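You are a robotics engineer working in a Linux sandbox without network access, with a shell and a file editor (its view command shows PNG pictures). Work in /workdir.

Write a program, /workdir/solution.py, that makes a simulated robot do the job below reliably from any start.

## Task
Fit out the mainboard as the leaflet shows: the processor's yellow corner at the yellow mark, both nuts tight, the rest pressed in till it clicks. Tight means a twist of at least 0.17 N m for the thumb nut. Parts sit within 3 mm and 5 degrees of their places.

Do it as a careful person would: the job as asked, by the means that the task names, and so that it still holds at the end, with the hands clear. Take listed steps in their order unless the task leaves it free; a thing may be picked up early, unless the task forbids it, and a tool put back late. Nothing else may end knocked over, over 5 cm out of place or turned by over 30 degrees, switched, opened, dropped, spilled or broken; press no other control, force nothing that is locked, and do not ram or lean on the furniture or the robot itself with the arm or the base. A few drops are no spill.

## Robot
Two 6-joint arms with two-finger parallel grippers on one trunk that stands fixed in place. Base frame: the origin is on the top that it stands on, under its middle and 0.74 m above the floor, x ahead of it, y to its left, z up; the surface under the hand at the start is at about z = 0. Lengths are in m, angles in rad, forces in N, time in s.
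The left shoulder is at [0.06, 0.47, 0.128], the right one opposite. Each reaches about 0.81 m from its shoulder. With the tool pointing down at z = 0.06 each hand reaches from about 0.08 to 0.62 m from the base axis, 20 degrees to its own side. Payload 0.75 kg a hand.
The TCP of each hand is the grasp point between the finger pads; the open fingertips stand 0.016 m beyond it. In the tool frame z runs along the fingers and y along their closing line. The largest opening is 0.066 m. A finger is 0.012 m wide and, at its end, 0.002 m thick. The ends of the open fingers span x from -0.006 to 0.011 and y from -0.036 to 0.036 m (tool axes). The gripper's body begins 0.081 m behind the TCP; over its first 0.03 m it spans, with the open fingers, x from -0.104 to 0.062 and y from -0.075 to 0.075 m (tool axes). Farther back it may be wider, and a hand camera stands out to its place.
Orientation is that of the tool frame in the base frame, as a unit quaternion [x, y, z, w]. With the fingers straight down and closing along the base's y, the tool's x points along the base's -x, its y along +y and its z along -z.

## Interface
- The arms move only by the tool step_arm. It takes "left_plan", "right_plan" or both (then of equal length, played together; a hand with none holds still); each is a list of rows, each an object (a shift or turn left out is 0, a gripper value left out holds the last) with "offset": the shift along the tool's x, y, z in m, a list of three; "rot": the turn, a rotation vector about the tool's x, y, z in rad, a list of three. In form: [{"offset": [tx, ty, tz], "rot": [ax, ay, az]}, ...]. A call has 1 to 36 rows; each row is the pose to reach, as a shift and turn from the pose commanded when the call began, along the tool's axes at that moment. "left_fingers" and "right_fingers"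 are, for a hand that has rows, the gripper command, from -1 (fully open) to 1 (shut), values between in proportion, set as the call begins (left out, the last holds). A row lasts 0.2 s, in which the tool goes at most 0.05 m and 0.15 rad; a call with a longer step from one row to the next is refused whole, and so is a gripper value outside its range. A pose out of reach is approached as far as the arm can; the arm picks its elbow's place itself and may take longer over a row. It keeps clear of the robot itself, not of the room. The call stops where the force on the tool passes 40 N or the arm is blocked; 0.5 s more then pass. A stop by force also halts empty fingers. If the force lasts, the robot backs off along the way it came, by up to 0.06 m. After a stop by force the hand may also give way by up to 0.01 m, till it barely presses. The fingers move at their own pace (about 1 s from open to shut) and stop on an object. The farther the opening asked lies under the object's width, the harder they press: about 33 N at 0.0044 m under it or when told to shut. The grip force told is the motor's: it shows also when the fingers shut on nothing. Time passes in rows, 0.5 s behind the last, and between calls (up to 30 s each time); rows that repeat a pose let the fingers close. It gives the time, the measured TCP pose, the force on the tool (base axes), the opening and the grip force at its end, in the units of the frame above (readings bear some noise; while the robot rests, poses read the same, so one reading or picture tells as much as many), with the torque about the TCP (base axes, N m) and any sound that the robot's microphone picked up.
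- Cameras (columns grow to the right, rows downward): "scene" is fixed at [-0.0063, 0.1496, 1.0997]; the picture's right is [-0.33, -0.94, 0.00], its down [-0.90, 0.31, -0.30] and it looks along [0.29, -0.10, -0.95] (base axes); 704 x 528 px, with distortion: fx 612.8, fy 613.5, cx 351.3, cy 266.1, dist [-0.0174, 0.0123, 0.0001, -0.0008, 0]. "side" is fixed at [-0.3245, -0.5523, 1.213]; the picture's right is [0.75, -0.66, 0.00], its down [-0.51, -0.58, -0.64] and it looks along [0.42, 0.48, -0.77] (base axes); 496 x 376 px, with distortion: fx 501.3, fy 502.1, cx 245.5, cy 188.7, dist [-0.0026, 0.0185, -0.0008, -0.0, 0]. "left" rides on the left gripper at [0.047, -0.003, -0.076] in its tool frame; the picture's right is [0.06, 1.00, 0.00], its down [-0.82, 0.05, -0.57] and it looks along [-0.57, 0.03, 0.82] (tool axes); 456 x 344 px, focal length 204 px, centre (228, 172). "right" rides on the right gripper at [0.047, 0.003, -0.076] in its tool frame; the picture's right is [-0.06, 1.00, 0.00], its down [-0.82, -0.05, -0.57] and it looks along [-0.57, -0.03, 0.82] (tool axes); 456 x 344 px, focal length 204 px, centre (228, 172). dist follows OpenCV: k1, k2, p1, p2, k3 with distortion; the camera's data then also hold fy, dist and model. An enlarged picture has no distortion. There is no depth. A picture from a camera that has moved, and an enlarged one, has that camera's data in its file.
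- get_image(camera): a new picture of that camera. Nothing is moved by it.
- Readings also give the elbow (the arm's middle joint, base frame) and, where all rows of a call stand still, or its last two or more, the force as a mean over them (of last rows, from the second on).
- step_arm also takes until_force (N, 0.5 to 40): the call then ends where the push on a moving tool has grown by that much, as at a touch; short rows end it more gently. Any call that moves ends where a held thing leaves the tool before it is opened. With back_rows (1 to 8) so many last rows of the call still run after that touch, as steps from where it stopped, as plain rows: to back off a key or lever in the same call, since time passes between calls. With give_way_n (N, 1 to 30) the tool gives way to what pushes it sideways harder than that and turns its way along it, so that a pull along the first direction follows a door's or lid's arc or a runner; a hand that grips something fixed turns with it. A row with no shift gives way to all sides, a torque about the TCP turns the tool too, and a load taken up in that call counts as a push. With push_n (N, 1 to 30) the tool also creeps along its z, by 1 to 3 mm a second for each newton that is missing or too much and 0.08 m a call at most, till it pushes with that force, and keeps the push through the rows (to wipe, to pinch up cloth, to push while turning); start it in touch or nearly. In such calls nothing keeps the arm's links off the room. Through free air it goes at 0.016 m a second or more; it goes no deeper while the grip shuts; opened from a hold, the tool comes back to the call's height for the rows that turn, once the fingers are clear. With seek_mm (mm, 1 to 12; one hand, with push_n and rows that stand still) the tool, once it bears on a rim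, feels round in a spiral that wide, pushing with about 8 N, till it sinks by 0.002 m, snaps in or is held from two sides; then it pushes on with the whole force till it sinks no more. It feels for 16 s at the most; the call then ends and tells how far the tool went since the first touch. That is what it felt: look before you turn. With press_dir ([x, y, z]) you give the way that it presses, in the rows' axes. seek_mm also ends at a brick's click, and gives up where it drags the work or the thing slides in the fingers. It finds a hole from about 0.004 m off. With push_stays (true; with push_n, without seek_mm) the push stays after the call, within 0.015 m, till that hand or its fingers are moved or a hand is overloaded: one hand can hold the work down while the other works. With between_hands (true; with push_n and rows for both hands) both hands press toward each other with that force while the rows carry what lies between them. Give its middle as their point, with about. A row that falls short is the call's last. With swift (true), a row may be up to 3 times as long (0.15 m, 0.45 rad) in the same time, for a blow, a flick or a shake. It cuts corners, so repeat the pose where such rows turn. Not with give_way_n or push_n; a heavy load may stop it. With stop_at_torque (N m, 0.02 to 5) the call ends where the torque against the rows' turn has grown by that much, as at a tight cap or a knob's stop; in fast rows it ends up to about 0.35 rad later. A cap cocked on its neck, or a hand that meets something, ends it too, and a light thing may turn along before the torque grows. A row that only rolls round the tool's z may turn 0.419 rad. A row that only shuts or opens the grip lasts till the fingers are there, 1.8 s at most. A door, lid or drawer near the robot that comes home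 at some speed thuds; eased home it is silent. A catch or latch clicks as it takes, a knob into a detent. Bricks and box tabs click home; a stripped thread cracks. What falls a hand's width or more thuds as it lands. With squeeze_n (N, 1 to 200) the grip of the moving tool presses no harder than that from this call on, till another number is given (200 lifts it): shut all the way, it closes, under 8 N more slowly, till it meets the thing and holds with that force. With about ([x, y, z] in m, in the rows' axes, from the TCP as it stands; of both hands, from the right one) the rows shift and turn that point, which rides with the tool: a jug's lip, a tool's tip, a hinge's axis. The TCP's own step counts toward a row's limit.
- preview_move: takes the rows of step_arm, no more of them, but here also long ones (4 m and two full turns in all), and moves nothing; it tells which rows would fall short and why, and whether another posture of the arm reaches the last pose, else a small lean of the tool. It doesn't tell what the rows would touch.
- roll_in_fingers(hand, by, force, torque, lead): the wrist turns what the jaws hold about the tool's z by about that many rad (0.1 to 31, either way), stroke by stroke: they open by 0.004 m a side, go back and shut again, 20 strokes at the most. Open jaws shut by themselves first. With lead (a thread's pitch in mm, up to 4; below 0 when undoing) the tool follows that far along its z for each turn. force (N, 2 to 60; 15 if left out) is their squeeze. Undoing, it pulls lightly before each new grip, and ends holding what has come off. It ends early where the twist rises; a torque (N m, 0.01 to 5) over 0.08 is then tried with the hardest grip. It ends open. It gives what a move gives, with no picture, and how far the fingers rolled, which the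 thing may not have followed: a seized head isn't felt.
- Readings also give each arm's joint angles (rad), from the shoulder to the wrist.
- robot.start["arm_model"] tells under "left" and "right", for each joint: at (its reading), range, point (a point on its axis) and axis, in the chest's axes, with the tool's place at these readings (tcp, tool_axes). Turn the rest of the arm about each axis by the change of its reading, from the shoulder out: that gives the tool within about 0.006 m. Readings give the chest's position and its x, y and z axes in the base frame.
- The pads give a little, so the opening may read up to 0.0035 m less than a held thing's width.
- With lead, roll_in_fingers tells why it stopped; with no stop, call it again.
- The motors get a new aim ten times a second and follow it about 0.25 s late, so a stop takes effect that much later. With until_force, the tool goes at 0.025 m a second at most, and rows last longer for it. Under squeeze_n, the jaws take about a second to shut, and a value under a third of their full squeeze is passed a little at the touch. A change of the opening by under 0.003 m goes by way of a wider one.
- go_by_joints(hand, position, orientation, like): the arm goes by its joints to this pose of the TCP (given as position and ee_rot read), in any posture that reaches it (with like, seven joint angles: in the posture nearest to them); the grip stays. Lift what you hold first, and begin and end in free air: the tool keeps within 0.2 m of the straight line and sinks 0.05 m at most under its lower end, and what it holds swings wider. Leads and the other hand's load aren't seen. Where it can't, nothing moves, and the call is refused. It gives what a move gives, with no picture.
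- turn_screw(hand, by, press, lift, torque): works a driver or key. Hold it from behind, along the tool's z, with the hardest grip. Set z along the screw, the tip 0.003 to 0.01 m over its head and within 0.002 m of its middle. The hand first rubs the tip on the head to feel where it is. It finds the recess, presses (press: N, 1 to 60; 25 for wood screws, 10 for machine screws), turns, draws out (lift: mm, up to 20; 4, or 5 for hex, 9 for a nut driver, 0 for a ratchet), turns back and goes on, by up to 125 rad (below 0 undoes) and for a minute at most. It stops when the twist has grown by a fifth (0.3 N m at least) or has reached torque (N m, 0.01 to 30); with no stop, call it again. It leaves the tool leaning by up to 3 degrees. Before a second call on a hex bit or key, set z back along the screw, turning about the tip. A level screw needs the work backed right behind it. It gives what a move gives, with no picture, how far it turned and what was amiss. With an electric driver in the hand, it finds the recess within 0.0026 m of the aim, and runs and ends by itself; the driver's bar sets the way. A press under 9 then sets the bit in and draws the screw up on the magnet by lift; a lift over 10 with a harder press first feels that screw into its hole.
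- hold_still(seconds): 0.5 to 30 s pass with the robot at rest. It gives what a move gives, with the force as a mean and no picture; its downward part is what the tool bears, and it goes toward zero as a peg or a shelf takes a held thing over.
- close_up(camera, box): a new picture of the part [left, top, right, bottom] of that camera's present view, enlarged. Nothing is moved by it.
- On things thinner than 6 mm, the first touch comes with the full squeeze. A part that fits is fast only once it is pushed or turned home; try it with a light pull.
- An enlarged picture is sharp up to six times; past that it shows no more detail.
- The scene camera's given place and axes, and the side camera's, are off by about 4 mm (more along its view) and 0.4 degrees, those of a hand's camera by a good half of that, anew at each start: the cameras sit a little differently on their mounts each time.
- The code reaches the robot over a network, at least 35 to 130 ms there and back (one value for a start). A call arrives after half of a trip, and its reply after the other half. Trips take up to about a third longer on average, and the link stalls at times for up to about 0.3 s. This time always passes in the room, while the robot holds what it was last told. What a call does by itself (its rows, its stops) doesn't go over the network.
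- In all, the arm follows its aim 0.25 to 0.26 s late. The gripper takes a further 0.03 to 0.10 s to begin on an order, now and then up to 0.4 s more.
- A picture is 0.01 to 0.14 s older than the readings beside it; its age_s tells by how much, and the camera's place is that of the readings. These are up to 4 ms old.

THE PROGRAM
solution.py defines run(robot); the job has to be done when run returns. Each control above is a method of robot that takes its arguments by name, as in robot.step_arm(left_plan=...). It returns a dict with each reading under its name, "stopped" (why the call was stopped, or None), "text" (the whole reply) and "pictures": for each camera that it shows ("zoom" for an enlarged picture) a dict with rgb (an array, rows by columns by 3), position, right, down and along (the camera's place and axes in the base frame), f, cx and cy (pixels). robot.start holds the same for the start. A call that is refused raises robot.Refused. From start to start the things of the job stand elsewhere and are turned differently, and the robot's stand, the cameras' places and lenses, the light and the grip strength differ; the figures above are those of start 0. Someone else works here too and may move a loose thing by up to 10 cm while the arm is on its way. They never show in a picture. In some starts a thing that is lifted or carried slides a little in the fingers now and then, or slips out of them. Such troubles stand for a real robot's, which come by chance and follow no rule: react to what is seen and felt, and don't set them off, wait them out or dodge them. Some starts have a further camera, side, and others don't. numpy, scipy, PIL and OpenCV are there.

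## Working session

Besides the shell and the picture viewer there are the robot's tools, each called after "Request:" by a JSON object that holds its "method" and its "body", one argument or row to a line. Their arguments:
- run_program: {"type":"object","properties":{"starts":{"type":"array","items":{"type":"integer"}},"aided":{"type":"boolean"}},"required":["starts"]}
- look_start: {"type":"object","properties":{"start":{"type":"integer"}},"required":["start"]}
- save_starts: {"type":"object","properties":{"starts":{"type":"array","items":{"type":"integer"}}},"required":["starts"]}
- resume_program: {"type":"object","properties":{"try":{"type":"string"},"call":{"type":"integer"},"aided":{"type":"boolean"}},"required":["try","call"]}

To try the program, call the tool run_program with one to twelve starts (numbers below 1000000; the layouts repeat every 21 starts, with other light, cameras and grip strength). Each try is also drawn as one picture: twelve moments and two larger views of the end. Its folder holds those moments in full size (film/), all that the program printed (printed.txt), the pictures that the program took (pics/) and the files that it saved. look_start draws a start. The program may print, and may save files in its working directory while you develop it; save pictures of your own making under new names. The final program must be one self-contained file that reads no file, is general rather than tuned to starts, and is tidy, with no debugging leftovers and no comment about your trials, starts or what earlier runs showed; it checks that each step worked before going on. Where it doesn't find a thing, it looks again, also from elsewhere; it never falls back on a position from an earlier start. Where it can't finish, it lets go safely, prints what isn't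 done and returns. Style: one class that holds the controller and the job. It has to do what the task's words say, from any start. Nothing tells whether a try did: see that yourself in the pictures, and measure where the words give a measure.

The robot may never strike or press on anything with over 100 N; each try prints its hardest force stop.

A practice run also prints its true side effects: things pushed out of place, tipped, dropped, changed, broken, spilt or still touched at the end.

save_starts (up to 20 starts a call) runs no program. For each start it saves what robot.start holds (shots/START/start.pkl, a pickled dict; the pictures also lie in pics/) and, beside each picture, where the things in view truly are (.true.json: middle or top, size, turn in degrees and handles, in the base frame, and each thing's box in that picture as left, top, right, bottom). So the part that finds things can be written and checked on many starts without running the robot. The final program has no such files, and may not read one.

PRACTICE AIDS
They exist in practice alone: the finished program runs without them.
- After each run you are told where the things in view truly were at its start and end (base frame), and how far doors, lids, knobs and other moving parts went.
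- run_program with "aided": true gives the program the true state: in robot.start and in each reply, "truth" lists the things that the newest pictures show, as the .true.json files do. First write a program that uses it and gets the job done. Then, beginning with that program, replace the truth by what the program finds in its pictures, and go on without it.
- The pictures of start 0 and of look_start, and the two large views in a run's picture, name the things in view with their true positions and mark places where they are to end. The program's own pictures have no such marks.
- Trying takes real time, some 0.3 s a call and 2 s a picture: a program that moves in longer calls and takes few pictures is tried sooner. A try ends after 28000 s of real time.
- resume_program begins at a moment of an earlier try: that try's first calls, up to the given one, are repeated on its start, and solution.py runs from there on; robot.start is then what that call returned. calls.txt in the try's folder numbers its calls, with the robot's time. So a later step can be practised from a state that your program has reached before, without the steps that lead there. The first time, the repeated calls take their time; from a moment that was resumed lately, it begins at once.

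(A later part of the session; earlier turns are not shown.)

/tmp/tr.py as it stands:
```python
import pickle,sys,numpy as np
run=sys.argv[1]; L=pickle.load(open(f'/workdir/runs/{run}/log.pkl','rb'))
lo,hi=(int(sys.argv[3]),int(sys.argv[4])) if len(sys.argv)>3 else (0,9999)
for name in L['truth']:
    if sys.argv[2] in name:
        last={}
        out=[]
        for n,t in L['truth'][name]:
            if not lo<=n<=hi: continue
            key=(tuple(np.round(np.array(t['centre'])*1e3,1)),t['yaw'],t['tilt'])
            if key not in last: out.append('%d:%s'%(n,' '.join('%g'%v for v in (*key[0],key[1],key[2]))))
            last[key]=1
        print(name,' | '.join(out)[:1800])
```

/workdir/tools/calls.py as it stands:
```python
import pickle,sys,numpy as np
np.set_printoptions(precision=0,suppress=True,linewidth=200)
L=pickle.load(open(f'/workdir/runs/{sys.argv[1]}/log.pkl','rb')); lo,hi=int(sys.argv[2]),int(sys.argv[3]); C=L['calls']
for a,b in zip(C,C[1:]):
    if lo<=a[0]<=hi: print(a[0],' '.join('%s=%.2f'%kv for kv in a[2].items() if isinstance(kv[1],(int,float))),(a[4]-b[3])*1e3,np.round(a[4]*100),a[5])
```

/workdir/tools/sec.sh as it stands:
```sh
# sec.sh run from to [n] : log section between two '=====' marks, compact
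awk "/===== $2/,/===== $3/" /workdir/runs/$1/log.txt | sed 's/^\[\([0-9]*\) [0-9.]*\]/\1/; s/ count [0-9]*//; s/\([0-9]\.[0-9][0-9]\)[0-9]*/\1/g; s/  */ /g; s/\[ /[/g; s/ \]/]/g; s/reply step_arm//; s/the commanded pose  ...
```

Request:
{"method": "run_program", "body": {
  "starts": [0,10,8,9],
  "aided": true
}}

```text
start 0: the program ran to its end; ended at 1417 s after 949 calls; force stops 0; side effects: none; picture: runs/038_start0/film.png
truly, at the start (base frame, m): mainboard test rig middle [0.294, 0.184, 0.026], turned -88.0 degrees; processor middle [0.292, 0.332, 0.017], turned -93.0 degrees; processor cooler middle [0.211, 0.444, 0.021], turned -27.0 degrees; thumb nut middle [0.429, 0.348, 0.008], turned 150.0 degrees; thumb nut middle [0.441, 0.222, 0.008], turned -19.0 degrees; cooler fan middle [0.077, 0.227, 0.008], turned -102.0 degrees; memory module middle [0.375, -0.025, 0.028], turned -98.0 degrees; memory module middle [0.369, -0.064, 0.028], turned -98.0 degrees; network card middle [0.11, -0.067, 0.006], turned -9.0 degrees; sound card middle [0.336, 0.05, 0.01], turned -10.0 degrees; chip heat sink middle [0.381, 0.411, 0.008], turned -124.0 degrees; boot stick middle [0.364, -0.1, 0.029], turned -98.0 degrees; beeper middle [0.209, 0.362, 0.007], turned 166.0 degrees; arcade stick case middle [0.28, -0.44, 0.026], turned -90.0 degrees; leaflet middle [0.579, -0.44, 0.133], turned -90.0 degrees; shaft sleeve middle [0.345, -0.25, 0.016], turned -90.0 degrees
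truly, at the end (base frame, m): mainboard test rig middle [0.294, 0.184, 0.026], turned -88.0 degrees; processor middle [0.316, 0.207, 0.026], turned -88.0 degrees; processor cooler middle [0.314, 0.205, 0.05], turned -88.0 degrees; thumb nut middle [0.272, 0.205, 0.042], turned 144.0 degrees; thumb nut middle [0.358, 0.208, 0.042], turned -9.0 degrees; cooler fan middle [0.314, 0.205, 0.073], turned -88.0 degrees; memory module middle [0.314, 0.109, 0.039], turned -88.0 degrees; memory module middle [0.314, 0.139, 0.039], turned -88.0 degrees; network card middle [0.245, 0.219, 0.049], turned -88.0 degrees; sound card middle [0.217, 0.219, 0.049], turned -88.0 degrees; chip heat sink middle [0.226, 0.145, 0.029], turned -89.0 degrees; boot stick middle [0.228, 0.109, 0.046], turned 92.0 degrees; beeper middle [0.265, 0.162, 0.029], turned 141.0 degrees; address label middle [0.153, 0.645, 0.075], turned -90.0 degrees; label feeder middle [0.196, 0.645, 0.038], turned -90.0 degrees; arcade stick case middle [0.28, -0.44, 0.026], turned -90.0 degrees
The mainboard is fitted out.

start 10: the program ran to its end; ended at 1176 s after 740 calls; force stops 0; side effects: none; picture: runs/038_start10/film.png
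truly, at the start (base frame, m): mainboard test rig middle [0.301, 0.174, 0.026], turned -78.0 degrees; processor middle [0.332, 0.373, 0.017], turned -94.0 degrees; processor cooler middle [0.092, 0.298, 0.021], turned 177.0 degrees; thumb nut middle [0.466, 0.284, 0.008], turned 34.0 degrees; thumb nut middle [0.596, 0.43, 0.008], turned 19.0 degrees; cooler fan middle [0.449, 0.356, 0.008], turned -8.0 degrees; memory module middle [0.376, -0.029, 0.028], turned -85.0 degrees; memory module middle [0.379, -0.069, 0.028], turned -85.0 degrees; network card middle [0.486, -0.117, 0.014], turned -144.0 degrees; sound card middle [0.161, -0.038, 0.006], turned -35.0 degrees; chip heat sink middle [0.211, 0.414, 0.008], turned -56.0 degrees; boot stick middle [0.382, -0.104, 0.029], turned -85.0 degrees; beeper middle [0.369, 0.421, 0.007], turned 140.0 degrees; arcade stick case middle [0.33, -0.44, 0.026], turned -90.0 degrees; leaflet middle [0.629, -0.44, 0.133], turned -90.0 degrees; processor rest middle [0.332, 0.373, 0.007], turned -94.0 degrees
truly, at the end (base frame, m): mainboard test rig middle [0.301, 0.174, 0.026], turned -78.0 degrees; processor middle [0.318, 0.2, 0.026], turned -78.0 degrees; processor cooler middle [0.317, 0.2, 0.05], turned -77.0 degrees; thumb nut middle [0.36, 0.209, 0.042], turned 30.0 degrees; thumb nut middle [0.276, 0.192, 0.042], turned 113.0 degrees; cooler fan middle [0.317, 0.2, 0.073], turned -77.0 degrees; memory module middle [0.327, 0.134, 0.039], turned -78.0 degrees; memory module middle [0.333, 0.104, 0.039], turned -78.0 degrees; network card middle [0.247, 0.201, 0.049], turned -78.0 degrees; sound card middle [0.219, 0.195, 0.049], turned -78.0 degrees; chip heat sink middle [0.241, 0.124, 0.029], turned 102.0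 degrees; boot stick middle [0.249, 0.089, 0.046], turned -79.0 degrees; beeper middle [0.276, 0.148, 0.029], turned 107.0 degrees; address label middle [0.203, 0.645, 0.075], turned -90.0 degrees; label feeder middle [0.246, 0.645, 0.038], turned -90.0 degrees; switch box middle [0.045, 0.63, 0.009], turned -90.0 degrees
The mainboard is fitted out.

start 8: the program ran to its end; ended at 1466 s after 932 calls; force stops 0; side effects: none; picture: runs/038_start8/film.png
truly, at the start (base frame, m): mainboard test rig middle [0.393, 0.164, 0.026], turned -103.0 degrees; processor middle [0.218, 0.27, 0.017], turned -71.0 degrees; processor cooler middle [0.355, 0.352, 0.021], turned -96.0 degrees; thumb nut middle [0.468, 0.363, 0.008], turned 131.0 degrees; thumb nut middle [0.446, 0.458, 0.008], turned 17.0 degrees; cooler fan middle [0.229, 0.432, 0.008], turned -112.0 degrees; memory module middle [0.367, -0.005, 0.028], turned -90.0 degrees; memory module middle [0.367, -0.045, 0.028], turned -90.0 degrees; network card middle [0.164, 0.018, 0.006], turned -41.0 degrees; sound card middle [0.479, -0.049, 0.012], turned 98.0 degrees; chip heat sink middle [0.31, 0.433, 0.008], turned 160.0 degrees; boot stick middle [0.367, -0.081, 0.029], turned -90.0 degrees; beeper middle [0.48, 0.313, 0.007], turned -130.0 degrees; card holder middle [0.337, -0.035, 0.008], turned -90.0 degrees; ball top middle [0.33, -0.175, 0.016], turned -90.0 degrees; small orange button middle [0.395, -0.185, 0.015], turned -90.0 degrees
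truly, at the end (base frame, m): mainboard test rig middle [0.393, 0.164, 0.026], turned -103.0 degrees; processor middle [0.42, 0.18, 0.026], turned -103.0 degrees; processor cooler middle [0.418, 0.181, 0.05], turned -102.0 degrees; thumb nut middle [0.461, 0.171, 0.042], turned 108.0 degrees; thumb nut middle [0.378, 0.19, 0.042], turned -41.0 degrees; cooler fan middle [0.418, 0.181, 0.073], turned -102.0 degrees; memory module middle [0.394, 0.087, 0.039], turned -103.0 degrees; memory module middle [0.4, 0.116, 0.039], turned -103.0 degrees; network card middle [0.355, 0.21, 0.049], turned -103.0 degrees; sound card middle [0.327, 0.217, 0.049], turned -103.0 degrees; chip heat sink middle [0.317, 0.144, 0.029], turned -103.0 degrees; boot stick middle [0.311, 0.109, 0.046], turned -103.0 degrees; beeper middle [0.359, 0.15, 0.029], turned -172.0 degrees; address label middle [0.203, 0.645, 0.075], turned -90.0 degrees; label feeder middle [0.246, 0.645, 0.038], turned -90.0 degrees; switch box middle [0.045, 0.63, 0.009], turned -90.0 degrees
The mainboard is fitted out.

start 9: the program ran to its end; ended at 1866 s after 1019 calls; force stops 0; side effects: none; picture: runs/038_start9/film.png
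truly, at the start (base frame, m): mainboard test rig middle [0.182, 0.212, 0.026], turned -77.0 degrees; processor middle [0.219, 0.428, 0.017], turned -83.0 degrees; processor cooler middle [0.49, 0.523, 0.021], turned -59.0 degrees; thumb nut middle [0.333, 0.305, 0.008], turned 67.0 degrees; thumb nut middle [0.398, 0.378, 0.008], turned -110.0 degrees; cooler fan middle [0.316, 0.437, 0.008], turned -124.0 degrees; memory module middle [0.308, 0.044, 0.028], turned -84.0 degrees; memory module middle [0.312, 0.004, 0.028], turned -84.0 degrees; network card middle [0.125, 0.045, 0.015], turned -55.0 degrees; sound card middle [0.147, -0.062, 0.016], turned 3.0 degrees; chip heat sink middle [0.311, 0.368, 0.008], turned 15.0 degrees; boot stick middle [0.316, -0.031, 0.029], turned -84.0 degrees; beeper middle [0.285, 0.506, 0.007], turned -103.0 degrees; card holder middle [0.281, 0.011, 0.008], turned -84.0 degrees; ball top middle [0.28, -0.125, 0.016], turned -90.0 degrees; small orange button middle [0.345, -0.135, 0.015], turned -90.0 degrees
truly, at the end (base frame, m): mainboard test rig middle [0.182, 0.212, 0.026], turned -77.0 degrees; processor middle [0.198, 0.238, 0.026], turned -77.0 degrees; processor cooler middle [0.197, 0.238, 0.05], turned -76.0 degrees; thumb nut middle [0.24, 0.248, 0.042], turned 72.0 degrees; thumb nut middle [0.157, 0.229, 0.042], turned -133.0 degrees; cooler fan middle [0.197, 0.238, 0.073], turned -166.0 degrees; memory module middle [0.217, 0.143, 0.039], turned -77.0 degrees; memory module middle [0.21, 0.172, 0.04], turned -77.0 degrees; network card middle [0.269, 0.036, 0.022], turned -161.0 degrees; sound card middle [0.1, 0.23, 0.049], turned -77.0 degrees; chip heat sink middle [0.123, 0.16, 0.029], turned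 -77.0 degrees; boot stick middle [0.133, 0.125, 0.046], turned -77.0 degrees; beeper middle [0.158, 0.185, 0.029], turned -151.0 degrees; address label middle [0.153, 0.695, 0.075], turned -90.0 degrees; label feeder middle [0.196, 0.695, 0.038], turned -90.0 degrees; processor rest middle [0.218, 0.428, 0.007], turned -83.0 degrees
Not done: the network card (it is not where it was seen).
```

```bash
cd /workdir; for r in 0 10 8 9; do echo "--- $r"; grep -E "=====|TROUBLE|RETRY|MOVED|END|REVIEW|recover|pop|thud|crack" runs/038_start$r/log.txt | cut -c1-110 | awk '{printf "%s; ", $0}' | sed 's/=====//g' | fold -w 3000 | head -3; echo; done; ls runs/038_start0
```

```text
--- 0
[33 73.3]  processor 0; [95 173.4]  cooler 0; [131 219.1]  first nut 0; [135 226.3] TROUBLE it is not where it was seen; [135 226.3]  first nut 1; [277 440.9]  second nut 0; [395 620.4]  beeper 0; [427 661.7]  fan 0; [460 707.8]  first memory module 0; [518 793.6]  second memory module 0; [568 868.9]  network card 0; [643 1000.4]  sound card 0; [710 1113.1]  heat sink 0; [738 1156.5] RETRY; [763 1183.6] RETRY; [782 1204.1] RETRY; [806 1229.8] RETRY; [828 1253.5] RETRY; [844 1270.8] RETRY; [897 1340.1]  boot stick 0; [932 1399.1] REVIEW; [949 1417.1] END real 2747 cpu 121; 
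--- 10
[28 78.2]  processor 0; [75 156.8] TROUBLE it does not sit in its place; [77 160.3]  processor 1; [82 165.3]  cooler 0; [120 212.9]  first nut 0; [242 401.2]  second nut 0; [376 607.8]  beeper 0; [404 646.0]  fan 0; [441 695.0]  first memory module 0; [488 764.6]  second memory module 0; [534 834.7]  network card 0; [596 947.1]  sound card 0; [663 1065.4]  heat sink 0; [692 1112.0]  boot stick 0; [726 1162.6] REVIEW; [740 1176.0] END real 2139 cpu 95; 
--- 8
[32 79.8]  processor 0; [87 168.8]  cooler 0; [129 223.6]  first nut 0; [376 591.3]  second nut 0; [515 813.8]  beeper 0; [542 850.9]  fan 0; [582 905.5]  first memory module 0; [632 977.8]  second memory module 0; [682 1057.7]  sound card 0; [742 1170.1]  network card 0; [783 1257.1] RETRY; [800 1278.7] RETRY; [842 1335.3]  heat sink 0; [867 1375.5]  boot stick 0; [915 1449.2] REVIEW; [932 1465.9] END real 2712 cpu 101; 
--- 9
[33 82.1]  processor 0; [104 210.1] TROUBLE it does not sit in its place; [106 213.9]  processor 1; [141 255.6]  cooler 0; [173 299.0]  first nut 0; [295 480.4]  second nut 0; [425 677.2]  beeper 0; [456 720.7]  fan 0; [489 766.8]  first memory module 0; [531 831.7]  second memory module 0; [579 902.2]  sound card 0; [603 960.5] TROUBLE the fingers did not get hold of it; [613 983.4]  sound card 1; [619 1003.7] TROUBLE it is not where it was seen; [621 1006.9]  sound card 2; [680 1110.8]  network card 0; [704 1164.9] TROUBLE the fingers did not get hold of it; [714 1187.5]  network card 1; [736 1241.0] TROUBLE it is nowhere to be seen; [736 1241.0]  network card 2; [752 1289.9] TROUBLE it is nowhere to be seen; [752 1289.9]  network card 3; [768 1326.7] TROUBLE it is nowhere to be seen; [768 1326.7]  network card 4; [785 1381.0] TROUBLE it is not where it was seen; [785 1381.0]  heat sink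 0; [811 1424.8]  boot stick 0; [861 1500.0] REVIEW; [872 1503.6]  network card 0; [894 1569.4] TROUBLE it is not where it was seen; [896 1572.7]  network card 1; [900 1585.0] TROUBLE it is not where it was seen; [902 1588.3]  network card 2; [906 1600.3] TROUBLE it is not where it was seen; [908 1603.6]  network card 3; [930 1668.5] TROUBLE it is not where it was seen; [932 1671.5]  network card 4; [936 1685.5] TROUBLE it is not where it was seen; [936 1685.5] REVIEW; [950 1695.8]  network card 0; [957 1718.1] TROUBLE it is not where it was seen; [959 1721.4]  network card 1; [968 1747.3] TROUBLE something is in the fingers' way; [970 1750.7]  network card 2; [976 1771.8] TROUBLE it is not where it was seen; [978 1775.0]  network card 3; [988 1805.8] TROUBLE it is not where it was seen; [990 1809.0]  network card 4; [998 1837.6] TROUBLE it is not where it was seen; [1000 1840.8] REVIEW; [1019 1866.3] END real 3350 cpu 308; 
beeper0.pkl
boot_stick0.pkl
calls.txt
cooler0.pkl
fan0.pkl
film
film.png
first_memory_module0.pkl
first_nut0.pkl
first_nut1.pkl
heat_sink0.pkl
log.pkl
log.txt
network_card0.pkl
pics
printed.txt
processor0.pkl
second_memory_module0.pkl
second_nut0.pkl
solution.py
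sound_card0.pkl
start.pkl
```

```bash
cd /workdir && bash tools/sec.sh 038_start9 "===== sound card 0" "===== network card 2" 200 | grep -vE "board score|  bear|  firm" | cut -c1-200 | head -120
```

```text
(no output)
```

View /workdir/runs/038_start9/film.png

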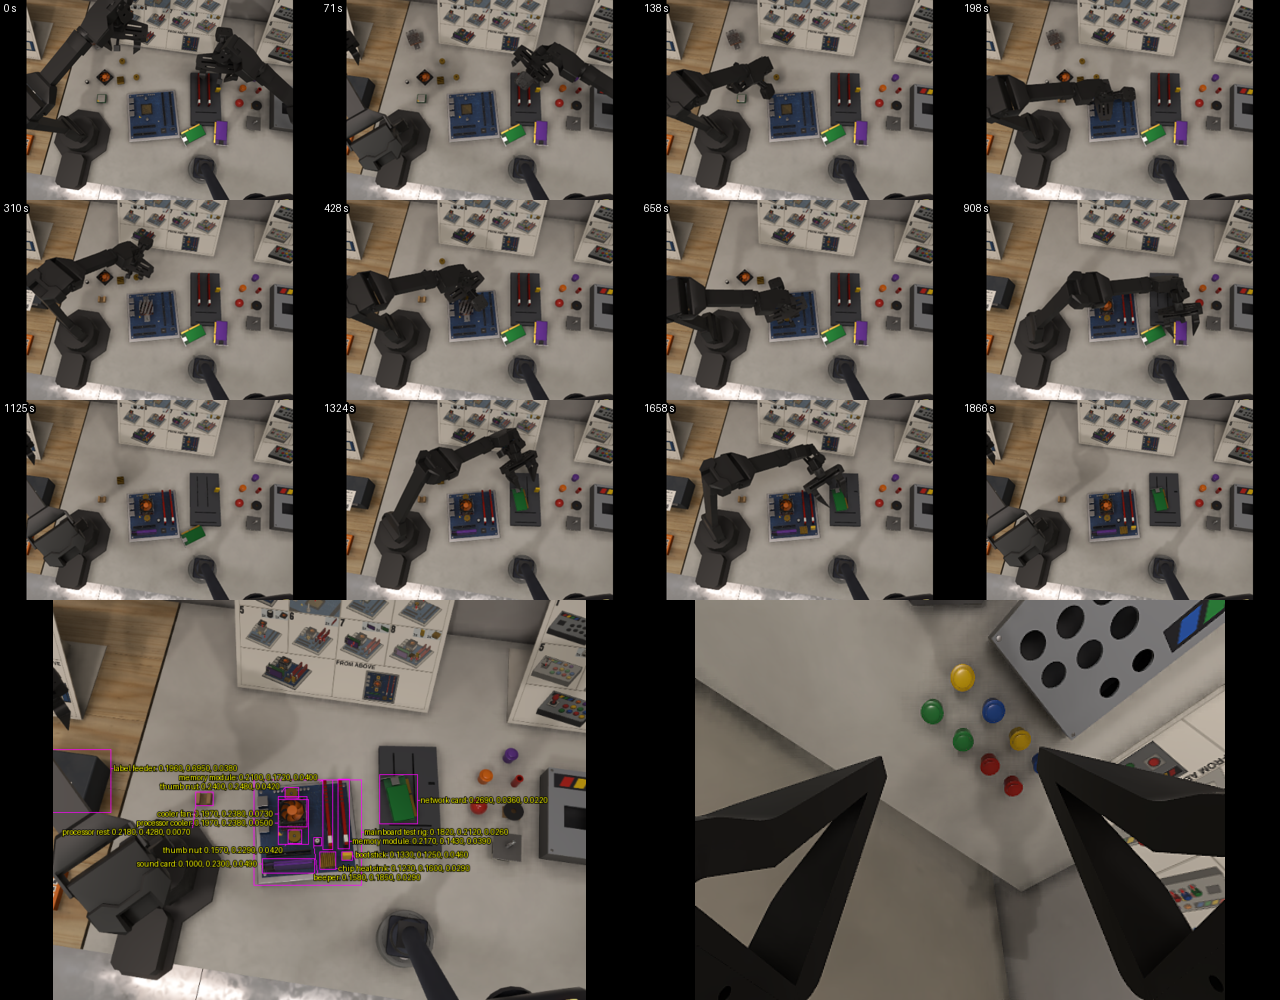

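```bash
cd /workdir && awk '/===== sound card 0/,/===== network card 3/' runs/038_start9/log.txt | grep -vE "board score|  bear|  firm|touch|thumbs" | cut -c1-190 | head -110; python3 /tmp/tr.py 038_start9 "network card" | head -30;  python3 /tmp/tr.py 038_start9 "sound card" | head -12
```

```text
[579 902.2] ===== sound card 0
[581 908.0] fit 105 inspect sound card score 0.63 count 241
[581 908.0]   merits [0.47 0.49 0.31 0.33 0.21 0.25 0.13 0.07] [-4.22  4.91 10.76 15.35  5.93  3.68]
[583 917.0] TAKE right sound card tip [-32.  -5.  25.] z [ 0. -1.  0.] cost 2.4 open 66 clear 8.0 low 4.6
[586 926.5] fit 106 sound card score 0.56 count 332
[588 928.1] fit 107 sound card score 0.59 count 294
[590 930.9] at grasp [-0.69  0.2   0.64  0.21  0.   -0.05] [ 1.7  6.  -0.9]
[591 933.4] gripped 0.049 32.8 width 0.05
[594 943.3] fit 108 held sound card score 0.70 count 203
[594 943.3] take over [ 0.  0. 27.] [ 0.  0. -1.] (np.float64(0.016), np.float64(0.0026315465060254145))
[594 943.3] TAKE left sound card tip [ 0.  0. 27.] z [ 0.  0. -1.] cost 2.3 open 16 clear 2.6 low 130.9
[597 953.3] fit 109 sound card score 0.87 count 142
[599 955.1] fit 110 sound card score 0.86 count 152
[602 959.1] at grasp [-12.51  -7.3   -0.07  -0.1    0.24  -1.49] [-0.5 15.   5.2]
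[603 960.5] gripped 0.0006 32.9 width 0.008
[603 960.5] TROUBLE the fingers did not get hold of it
[613 983.4] ===== sound card 1
[617 996.5] fit 111 inspect sound card score 0.45 count 225
[617 996.5]   merits [0.31 0.33 0.29 0.24 0.1  0.06 0.06 0.02] [  2.85   3.2  -19.37  -8.6   -5.97   7.94]
[617 996.5] TAKE left sound card tip [ 0.  0. 27.] z [ 0.5   0.   -0.87] cost 5.6 open 24 clear 3.7 low 33.7
[619 1003.7] fit 112 sound card score 0.05 count 235
[619 1003.7] TROUBLE it is not where it was seen
[621 1006.9] ===== sound card 2
[623 1012.3] fit 113 inspect sound card score 0.66 count 248
[623 1012.3]   merits [0.23 0.54 0.21 0.15 0.09 0.12 0.06 0.05] [  0.01  -4.16 -13.03 -35.63  -3.93  -1.89]
[625 1020.9] TAKE right sound card tip [-32.  -5.  25.] z [ 0.1  -0.99  0.  ] cost 4.2 open 66 clear 2.8 low 18.8
[627 1027.9] fit 114 sound card score 0.79 count 354
[629 1030.0] fit 115 sound card score 0.75 count 276
[632 1033.6] at grasp [-1.45  0.58  1.31 -0.1   0.26  0.09] [ 7.  12.   1.3]
[633 1036.0] gripped 0.049 32.7 width 0.05
[636 1041.7] fit 116 held sound card score 0.73 count 197
[636 1041.7] take over [ 0.  0. 27.] [ 0.  0. -1.] (np.float64(0.02), np.float64(0.005076319190605839))
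[636 1041.7] TAKE left sound card tip [ 0.  0. 27.] z [ 0.  0. -1.] cost 2.0 open 20 clear 5.1 low 131.8
[639 1051.7] fit 117 sound card score 0.89 count 150
[641 1053.7] fit 118 sound card score 0.91 count 120
[644 1057.7] at grasp [ 0.9  -0.79  1.22 -0.13 -0.18  0.03] [-2.   4.5 -1.6]
[645 1059.2] gripped 0.0081 33.2 width 0.008
[652 1075.5] fit 119 held sound card score 0.53 count 170
[657 1079.8] fit 121 held sound card score 0.51 count 177
[673 1102.9]   reply step_arm None | heard: snap
[680 1110.8] fit 124 seated sound card score 0.55 count 186
[680 1110.8] SEATED sound card 0.55 [ 0.1  -0.09  0.15 -0.06  0.89  0.15]
[680 1110.8] ===== network card 0
[682 1116.2] fit 125 inspect network card score 0.63 count 215
[682 1116.2]   merits [0.57 0.51 0.34 0.42 0.25 0.2  0.16 0.09] [-5.    2.03  6.71  7.27 -1.98 -0.09]
[684 1124.8] TAKE right network card tip [-32.  -5.  25.] z [ 0. -1.  0.] cost 4.4 open 58 clear 4.0 low -0.7
[686 1132.5] fit 126 network card score 0.53 count 386
[688 1134.7] fit 127 network card score 0.52 count 306
[691 1138.4] at grasp [-0.4   0.5   0.7   0.15  0.05  0.03] [ 2.   6.6 -0.2]
[692 1140.4] gripped 0.049 33.2 width 0.05
[695 1147.9] fit 128 held network card score 0.80 count 246
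[695 1147.9] take over [ 0.  0. 27.] [ 0.  0. -1.] (np.float64(0.016), np.float64(0.002837888321943524))
[695 1147.9] TAKE left network card tip [ 0.  0. 27.] z [ 0.  0. -1.] cost 2.2 open 16 clear 2.8 low 131.5
[698 1157.8] fit 129 network card score 0.87 count 205
[700 1159.4] fit 130 network card score 0.90 count 226
[703 1163.4] at grasp [-11.96  -5.5   -1.99   0.03   0.38  -1.28] [ 1.2 10.4  8.9]
[704 1164.9] gripped 0.0006 32.8 width 0.008
[704 1164.9] TROUBLE the fingers did not get hold of it
[714 1187.5] ===== network card 1
[718 1201.1] fit 131 inspect network card score 0.18 count 252
[718 1201.1]   merits [0.11 0.07 0.1  0.07] [-2.91  4.09 -0.82 -0.06 -2.08  6.26]
[720 1205.1] fit 132 inspect network card score 0.35 count 220
[720 1205.1]   merits [0.08 0.21 0.06 0.2 ] [ 8.47 12.77 -7.43  0.1   5.19 18.43]
[732 1212.5] spot 39 0.49 0.47 [186.6  199.83] -76.96010321590792
[732 1212.5] spot 6 0.43 0.72 [285.17  -0.01] -83.66263905536
[732 1212.5] identify False network card 0.65 (array([280.,  24.,   6.]), array([ 0. ,  1. , -0.1]))
[734 1237.9] fit 133 inspect network card score 0.00 count 0
[734 1237.9]   merits [ 0.   -0.07  0.   -0.    0.   -0.    0.   -0.  ] [0. 0. 0. 0. 0. 0.]
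[736 1241.0] fit 134 inspect network card score 0.00 count 0
[736 1241.0]   merits [ 0. -0.  0. -0.  0. -0.  0. -0.] [0. 0. 0. 0. 0. 0.]
[736 1241.0] TROUBLE it is nowhere to be seen
[736 1241.0] ===== network card 2
[748 1248.4] spot 39 0.49 0.47 [186.59 199.86] -76.94533127049424
[748 1248.4] spot 6 0.43 0.73 [285.19  -0.02] -83.66806975226467
[748 1248.4] identify False network card 0.10 (array([238.,  11.,  26.]), array([ 0. , -1. , -0.1]))
[748 1248.4] identify False network card 0.10 (array([238.,  11.,  26.]), array([ 0. , -1. , -0.1]))
[748 1248.4] identify True network card 0.15 (array([230.,  12.,  39.]), array([ 1. , -0.1, -0.2]))
[750 1285.8] fit 135 inspect network card score 0.17 count 97
[750 1285.8]   merits [0.11 0.05 0.1  0.04 0.07 0.04 0.06 0.02] [ 2.1   1.21 -1.04 -0.5   0.15 -4.5 ]
[752 1289.9] fit 136 inspect network card score 0.18 count 113
[752 1289.9]   merits [ 0.15  0.13  0.11  0.09  0.04  0.12  0.02 -0.01] [ 5.33  4.51 -0.54 -3.1  -0.14 -0.02]
[752 1289.9] TROUBLE it is nowhere to be seen
[752 1289.9] ===== network card 3
network card 1:125 45 15 -55 102 | 383:124 45 15 -55 102 | 407:124 45 15 -56 102 | 498:124 45 15 -55 103 | 511:123 45 15 -55 103 | 542:123 46 15 -55 103 | 660:123 45 15 -56 103 | 670:122 45 12 -55 105 | 692:121 44 12 -55 105 | 693:121 43 56 -55 105 | 694:269 32 139 180 45 | 696:269 31 140 180 45 | 701:281 19 132 179 47 | 702:280 18 131 179 47 | 703:281 18 131 179 47 | 704:278 18 129 179 47 | 705:279 20 131 180 46 | 706:269 27 135 -180 46 | 708:268 27 136 -180 46 | 711:269 26 77 -180 45 | 712:269 25 76 -180 46 | 713:269 35 22 -162 90 | 822:269 37 22 -162 90 | 968:269 36 22 -161 90
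sound card 1:147 -62 16 3 90 | 236:147 -62 16 4 90 | 498:147 -61 16 5 90 | 592:147 -63 63 5 90 | 593:267 31 138 180 45 | 595:268 32 139 180 45 | 596:269 32 139 180 45 | 600:282 20 128 180 47 | 601:281 20 127 180 47 | 603:279 20 126 -179 47 | 604:281 22 128 -179 46 | 605:270 29 131 -179 46 | 606:270 29 132 -179 46 | 610:272 29 75 -179 46 | 611:272 30 76 -179 46 | 612:272 37 22 -171 90 | 633:271 37 23 -171 90 | 634:270 36 68 -171 90 | 635:267 31 141 180 45 | 637:267 30 141 180 45 | 642:267 30 142 180 45 | 646:267 29 142 180 46 | 647:267 29 143 180 46 | 648:268 29 143 180 46 | 650:98 227 87 -77 3 | 653:101 229 61 -77 1 | 654:101 229 62 -77 1 | 655:100 230 61 -77 1 | 658:99 231 61 -77 1 | 662:100 229 61 -77 0 | 663:100 229 55 -77 1 | 664:100 230 60 -77 1 | 666:100 229 55 -77 0 | 668:100 230 61 -77 0 | 669:100 230 55 -77 0 | 670:100 229 53 -77 1 | 671:100 230 53 -77 0 | 672:100 230 52 -77 1 | 673:100 230 50 -77 1 | 674:100 230 49 -77 1
```

```bash
cd /workdir && C=3 W=520 python3 tools/nv.py 038_start9 109 110 118 129 130 128; python3 tools/calls.py 038_start9 696 704 | cut -c1-200
```

```text
696 left_fingers=-1.00 [ 5.  6.  3.  7. -0. -8.] [-80. -11. 200. -73.  75. 262.] [1. 0. 3.]
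697 left_fingers=-1.00 [ 3.  3.  5.  0. -2. -2.] [-86.  -9. 200. -76.  71. 272.] [ 1. -1.  3.]
699 left_fingers=0.52 [ 6.  7. 17. 11.  8. -8.] [-90.  -2. 198. -79.  66. 274.] [-2.  6. -2.]
701 left_fingers=0.52 [33. -7. 22.  5. -1. -0.] [-92.   6. 197. -85.  55. 279.] [-3. 15.  6.]
702  [41. -4. 15. 10.  5.  1.] [-92.   6. 196. -85.  56. 278.] [-0. 16.  5.]
703  [39. -4.  2. 14.  7. -4.] [-92.   6. 196. -84.  56. 278.] [ 1. 10.  9.]
704 left_fingers=1.00 [30. -6.  2.  6. -1. 11.] [-93.   6. 196. -85.  55. 280.] [ 1. 10.  9.]
```

View /tmp/a.png

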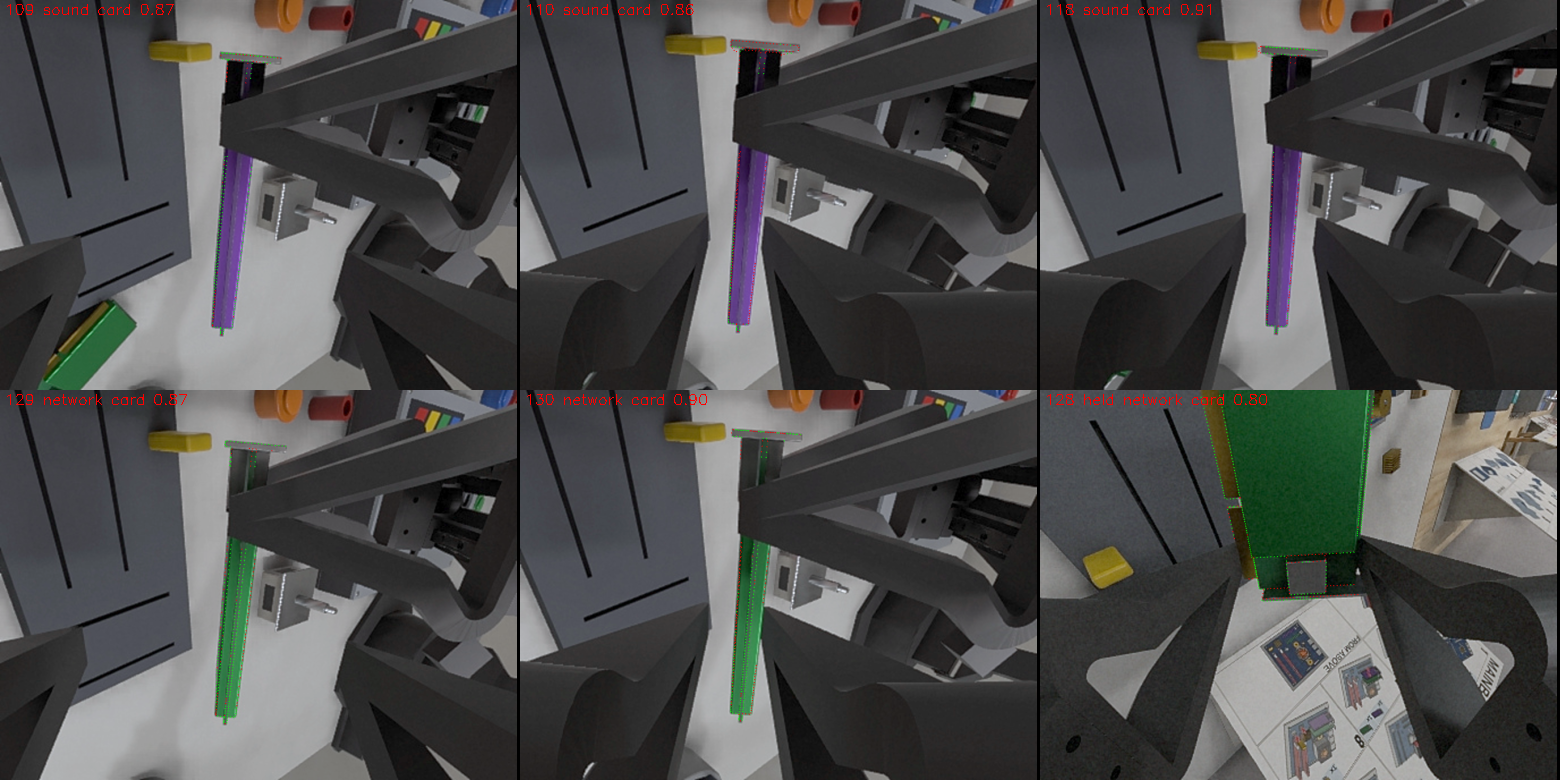

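```bash
cd /workdir && awk '/===== heat sink 0/,/===== boot/' runs/038_start0/log.txt | grep -vE "board score" | cut -c1-150 | head -100; python3 /tmp/tr.py 038_start0 "chip heat sink" | cut -c1-2500
```

```text
[710 1113.1] ===== heat sink 0
[712 1119.5] fit 126 inspect heat sink score 0.76 count 405
[712 1119.5]   merits [0.71 0.61 0.26 0.19] [ 0.31 -0.51  0.03 -0.02  0.01  0.68]
[712 1119.5] TAKE left heat sink tip [ 9.   0.  11.5] z [ 0.  0. -1.] cost 1.0 open 44 clear 8.0 low 11.3
[714 1125.5] fit 127 heat sink score 0.72 count 867
[716 1127.8] fit 128 heat sink score 0.74 count 877
[718 1130.4] at grasp [-0.63 -0.44  0.03 -0.2   0.23  0.06] [ 0.9  0.  -0.5]
[719 1132.2] gripped 0.0268 32.7 width 0.027899999999999998
[723 1138.8] fit 129 held heat sink score 0.50 count 754
[723 1138.8]   firm 0.47 loose 0.50 wild 0.48 [ 0.08 -0.31  0.14  0.07 -2.99  0.12]
[729 1145.0] fit 131 held heat sink score 0.50 count 804
[729 1145.0]   firm 0.50 loose 0.50 wild 0.50 [ 0.03 -0.02 -0.03  0.03 -0.    0.05]
[735 1152.9] touch [-3.76 -1.36  3.44 -0.33  0.95 -0.07] [ 0.4 -5.1 10.2]
[738 1156.5] touch [-2.25 -0.43  5.42 -0.25  0.87 -0.06] [-0.2 -4.1  9.6]
[738 1156.5] RETRY
[742 1159.4] fit 133 held heat sink score 0.45 count 733
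[742 1159.4]   firm 0.45 loose 0.45 wild 0.45 [ 0.03  0.04 -0.01 -0.05 -0.01 -0.03]
[748 1165.2] fit 135 held heat sink score 0.48 count 804
[748 1165.2]   firm 0.48 loose 0.48 wild 0.48 [ 0.01 -0.01 -0.03  0.04 -0.    0.02]
[754 1173.1] touch [-3.01 -0.31  2.08 -0.19  0.48 -0.12] [ 1.2 -3.9  8.2]
[757 1176.5] touch [-2.85  0.09  3.71 -0.36  0.8  -0.12] [-1.4 -4.4  9.8]
[760 1180.1] touch [-2.61 -0.66  4.1  -0.27  0.88 -0.44] [-0.7 -5.1  9.8]
[763 1183.6] touch [-2.31 -1.11  5.32 -0.43  1.04 -0.19] [ 0.5 -6.4 10.4]
[763 1183.6] RETRY
[767 1186.7] fit 137 held heat sink score 0.47 count 717
[767 1186.7]   firm 0.47 loose 0.47 wild 0.47 [ 0.02  0.   -0.   -0.01 -0.01 -0.01]
[773 1192.8] fit 139 held heat sink score 0.49 count 804
[773 1192.8]   firm 0.49 loose 0.49 wild 0.49 [ 0.02  0.   -0.02  0.04  0.    0.03]
[779 1200.5] touch [-3.98 -1.23  3.12 -0.34  0.79 -0.13] [ 0.8 -6.1  8.7]
[782 1204.1] touch [-2.98 -1.17  5.13 -0.42  1.03 -0.28] [ 1.3 -7.5 10.2]
[782 1204.1] RETRY
[786 1207.1] fit 141 held heat sink score 0.47 count 718
[786 1207.1]   firm 0.47 loose 0.46 wild 0.47 [ 0.01  0.01 -0.01 -0.03 -0.01 -0.02]
[792 1212.8] fit 143 held heat sink score 0.48 count 798
[792 1212.8]   firm 0.48 loose 0.48 wild 0.48 [ 0.02  0.02 -0.    0.05  0.    0.04]
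[797 1219.4] touch [-2.18 -0.42  3.17 -0.15  0.69  0.1 ] [-1.6 -2.9  9.6]
[800 1222.8] touch [-2.15 -0.14  3.89 -0.32  0.85 -0.22] [-0.1 -6.3  8.1]
[803 1226.2] touch [-2.06 -1.67  3.77 -0.23  0.76 -0.21] [-0.8 -5.7  8.5]
[806 1229.8] touch [-1.74 -0.24  4.71 -0.49  1.01 -0.21] [ 1.3 -6.2  8.9]
[806 1229.8] RETRY
[810 1232.8] fit 145 held heat sink score 0.47 count 708
[810 1232.8]   firm 0.47 loose 0.46 wild 0.46 [ 0.01  0.   -0.01 -0.04 -0.   -0.01]
[816 1238.9] fit 147 held heat sink score 0.49 count 798
[816 1238.9]   firm 0.49 loose 0.49 wild 0.49 [0.02 0.02 0.   0.01 0.   0.  ]
[822 1246.5] touch [-2.8  -1.28  2.04 -0.1   0.48  0.01] [ 1.9 -4.1  9.5]
[825 1249.9] touch [-3.13 -1.19  2.48 -0.35  0.73  0.02] [ 1.8 -6.6  8.6]
[828 1253.5] touch [-2.34  0.08  4.81 -0.53  1.05 -0.06] [ 0.3 -6.3 10.2]
[828 1253.5] RETRY
[832 1256.7] fit 149 held heat sink score 0.46 count 728
[832 1256.7]   firm 0.46 loose 0.46 wild 0.47 [ 0.   -0.01 -0.01 -0.03 -0.01 -0.03]
[838 1262.5] fit 151 held heat sink score 0.51 count 798
[838 1262.5]   firm 0.51 loose 0.51 wild 0.51 [ 0.01  0.01 -0.01  0.02  0.    0.03]
[841 1267.2] touch [-4.26 -1.87  3.19 -0.44  0.68 -0.12] [ 1.5 -4.9  8.6]
[844 1270.8] touch [-3.59 -0.62  5.14 -0.52  1.24 -0.45] [-1.  -5.5 11. ]
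[844 1270.8] RETRY
[848 1273.8] fit 153 held heat sink score 0.49 count 734
[848 1273.8]   firm 0.49 loose 0.49 wild 0.49 [-0.   -0.01 -0.01 -0.02 -0.01 -0.  ]
[854 1279.8] fit 155 held heat sink score 0.51 count 798
[854 1279.8]   firm 0.51 loose 0.51 wild 0.51 [0.02 0.   0.01 0.04 0.01 0.02]
[859 1286.1] touch [-1.41 -0.03  1.98 -0.15  0.2  -0.32] [-0.3 -0.8  8.2]
[862 1289.7] touch [-1.51 -0.83  2.31 -0.31  0.53  0.01] [-0.7 -3.2  6.4]
[865 1293.3] touch [-1.14 -0.17  2.9  -0.23  0.45  0.17] [ 1.1 -3.1  6.8]
[868 1296.9] touch [-1.27  0.43  2.79 -0.15  0.37 -0.15] [-0.3 -2.7  7.8]
[871 1300.4] touch [-1.54 -0.27  3.44 -0.31  0.85 -0.16] [-0.3 -3.7  6.7]
[874 1303.8] touch [-0.37 -0.07  5.22 -0.23  0.76 -0.31] [-1.5 -3.6  8.6]
[875 1306.0]   bear 5 [-1.3   0.1   3.93 -0.09 -0.37 -0.22] [-1.1 -1.4  4.4]
[876 1308.2]   bear 11 [-1.8   0.32  3.56 -0.16  0.03 -0.55] [ 1.5 -9.8  8. ]
[877 1310.6]   bear 17 [-1.83  0.14  1.84 -0.25 -0.37 -0.62] [ 0.6 -6.1 14.7]
[884 1317.7] fit 158 seated heat sink score 0.57 count 1004
[884 1317.7] SEATED heat sink 0.57 [ 0.32  0.14  1.67 -0.11 -0.27 -0.4 ]
[892 1334.5]   reply step_arm None | heard: snap
[892 1334.5]   thumbs 5.5 [-0.75  0.99  0.02  0.17  0.21 -0.  ] [ 2.05 -4.3   3.45]
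[897 1340.1] fit 161 seated heat sink score 0.44 count 858
[897 1340.1] SEATED heat sink 0.44 [ 0.31  0.    0.68 -0.18 -0.16 -0.3 ]
[897 1340.1] ===== boot stick 0
chip heat sink 1:381 411 8 -124 0 | 720:381 412 58 -124 0 | 721:225 144 61 -89 3 | 724:227 143 35 -88 0 | 727:226 143 35 -89 0 | 730:225 144 35 -89 0 | 734:225 144 36 -89 0 | 735:228 142 32 -88 1 | 736:226 142 34 -88 1 | 737:226 143 35 -88 1 | 738:227 143 34 -88 1 | 739:224 147 42 -88 0 | 740:227 149 59 -88 1 | 743:228 145 37 -88 0 | 744:228 144 36 -88 0 | 745:227 144 35 -88 0 | 746:227 144 35 -89 0 | 749:226 144 35 -88 0 | 754:226 142 31 -88 0 | 755:225 143 33 -89 0 | 756:224 143 35 -89 0 | 757:226 142 32 -89 1 | 758:225 143 34 -89 1 | 759:225 144 34 -89 0 | 760:227 142 33 -89 1 | 761:226 144 35 -89 0 | 762:226 144 36 -89 0 | 763:227 143 34 -89 1 | 764:226 146 41 -88 1 | 765:225 150 57 -88 1 | 779:227 142 31 -88 1 | 781:226 144 35 -88 1 | 782:227 143 33 -89 1 | 783:224 147 42 -89 0 | 784:227 150 58 -88 1 | 787:227 145 37 -88 0 | 788:227 145 36 -88 0 | 797:226 142 31 -88 1 | 798:226 143 33 -88 0 | 799:226 143 34 -88 0 | 803:228 142 32 -89 1 | 804:228 143 34 -89 0 | 806:226 143 33 -89 1 | 807:224 146 41 -89 0 | 812:226 145 36 -89 0 | 813:226 144 36 -88 0 | 814:227 144 36 -88 0 | 822:227 142 30 -88 0 | 823:226 143 32 -88 0 | 824:226 143 32 -89 0 | 826:226 143 33 -88 1 | 829:224 147 43 -88 0 | 841:228 142 31 -88 1 | 842:227 143 32 -89 0 | 845:225 147 42 -89 0 | 846:225 149 59 -88 1 | 855:226 145 36 -88 0 | 859:226 142 30 -89 0 | 860:225 143 32 -89 0 | 861:225 144 33 -89 0 | 866:225 143 33 -88 0 | 868:226 143 31 -88 0 | 870:225 144 34 -88 0 | 873:225 144 35 -88 0 | 874:226 143 34 -89 1 | 875:226 144 32 -89 0 | 877:226 143 30 -89 1 | 880:226 145 30 -89 0 | 892:226 145 29 -89 0
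```

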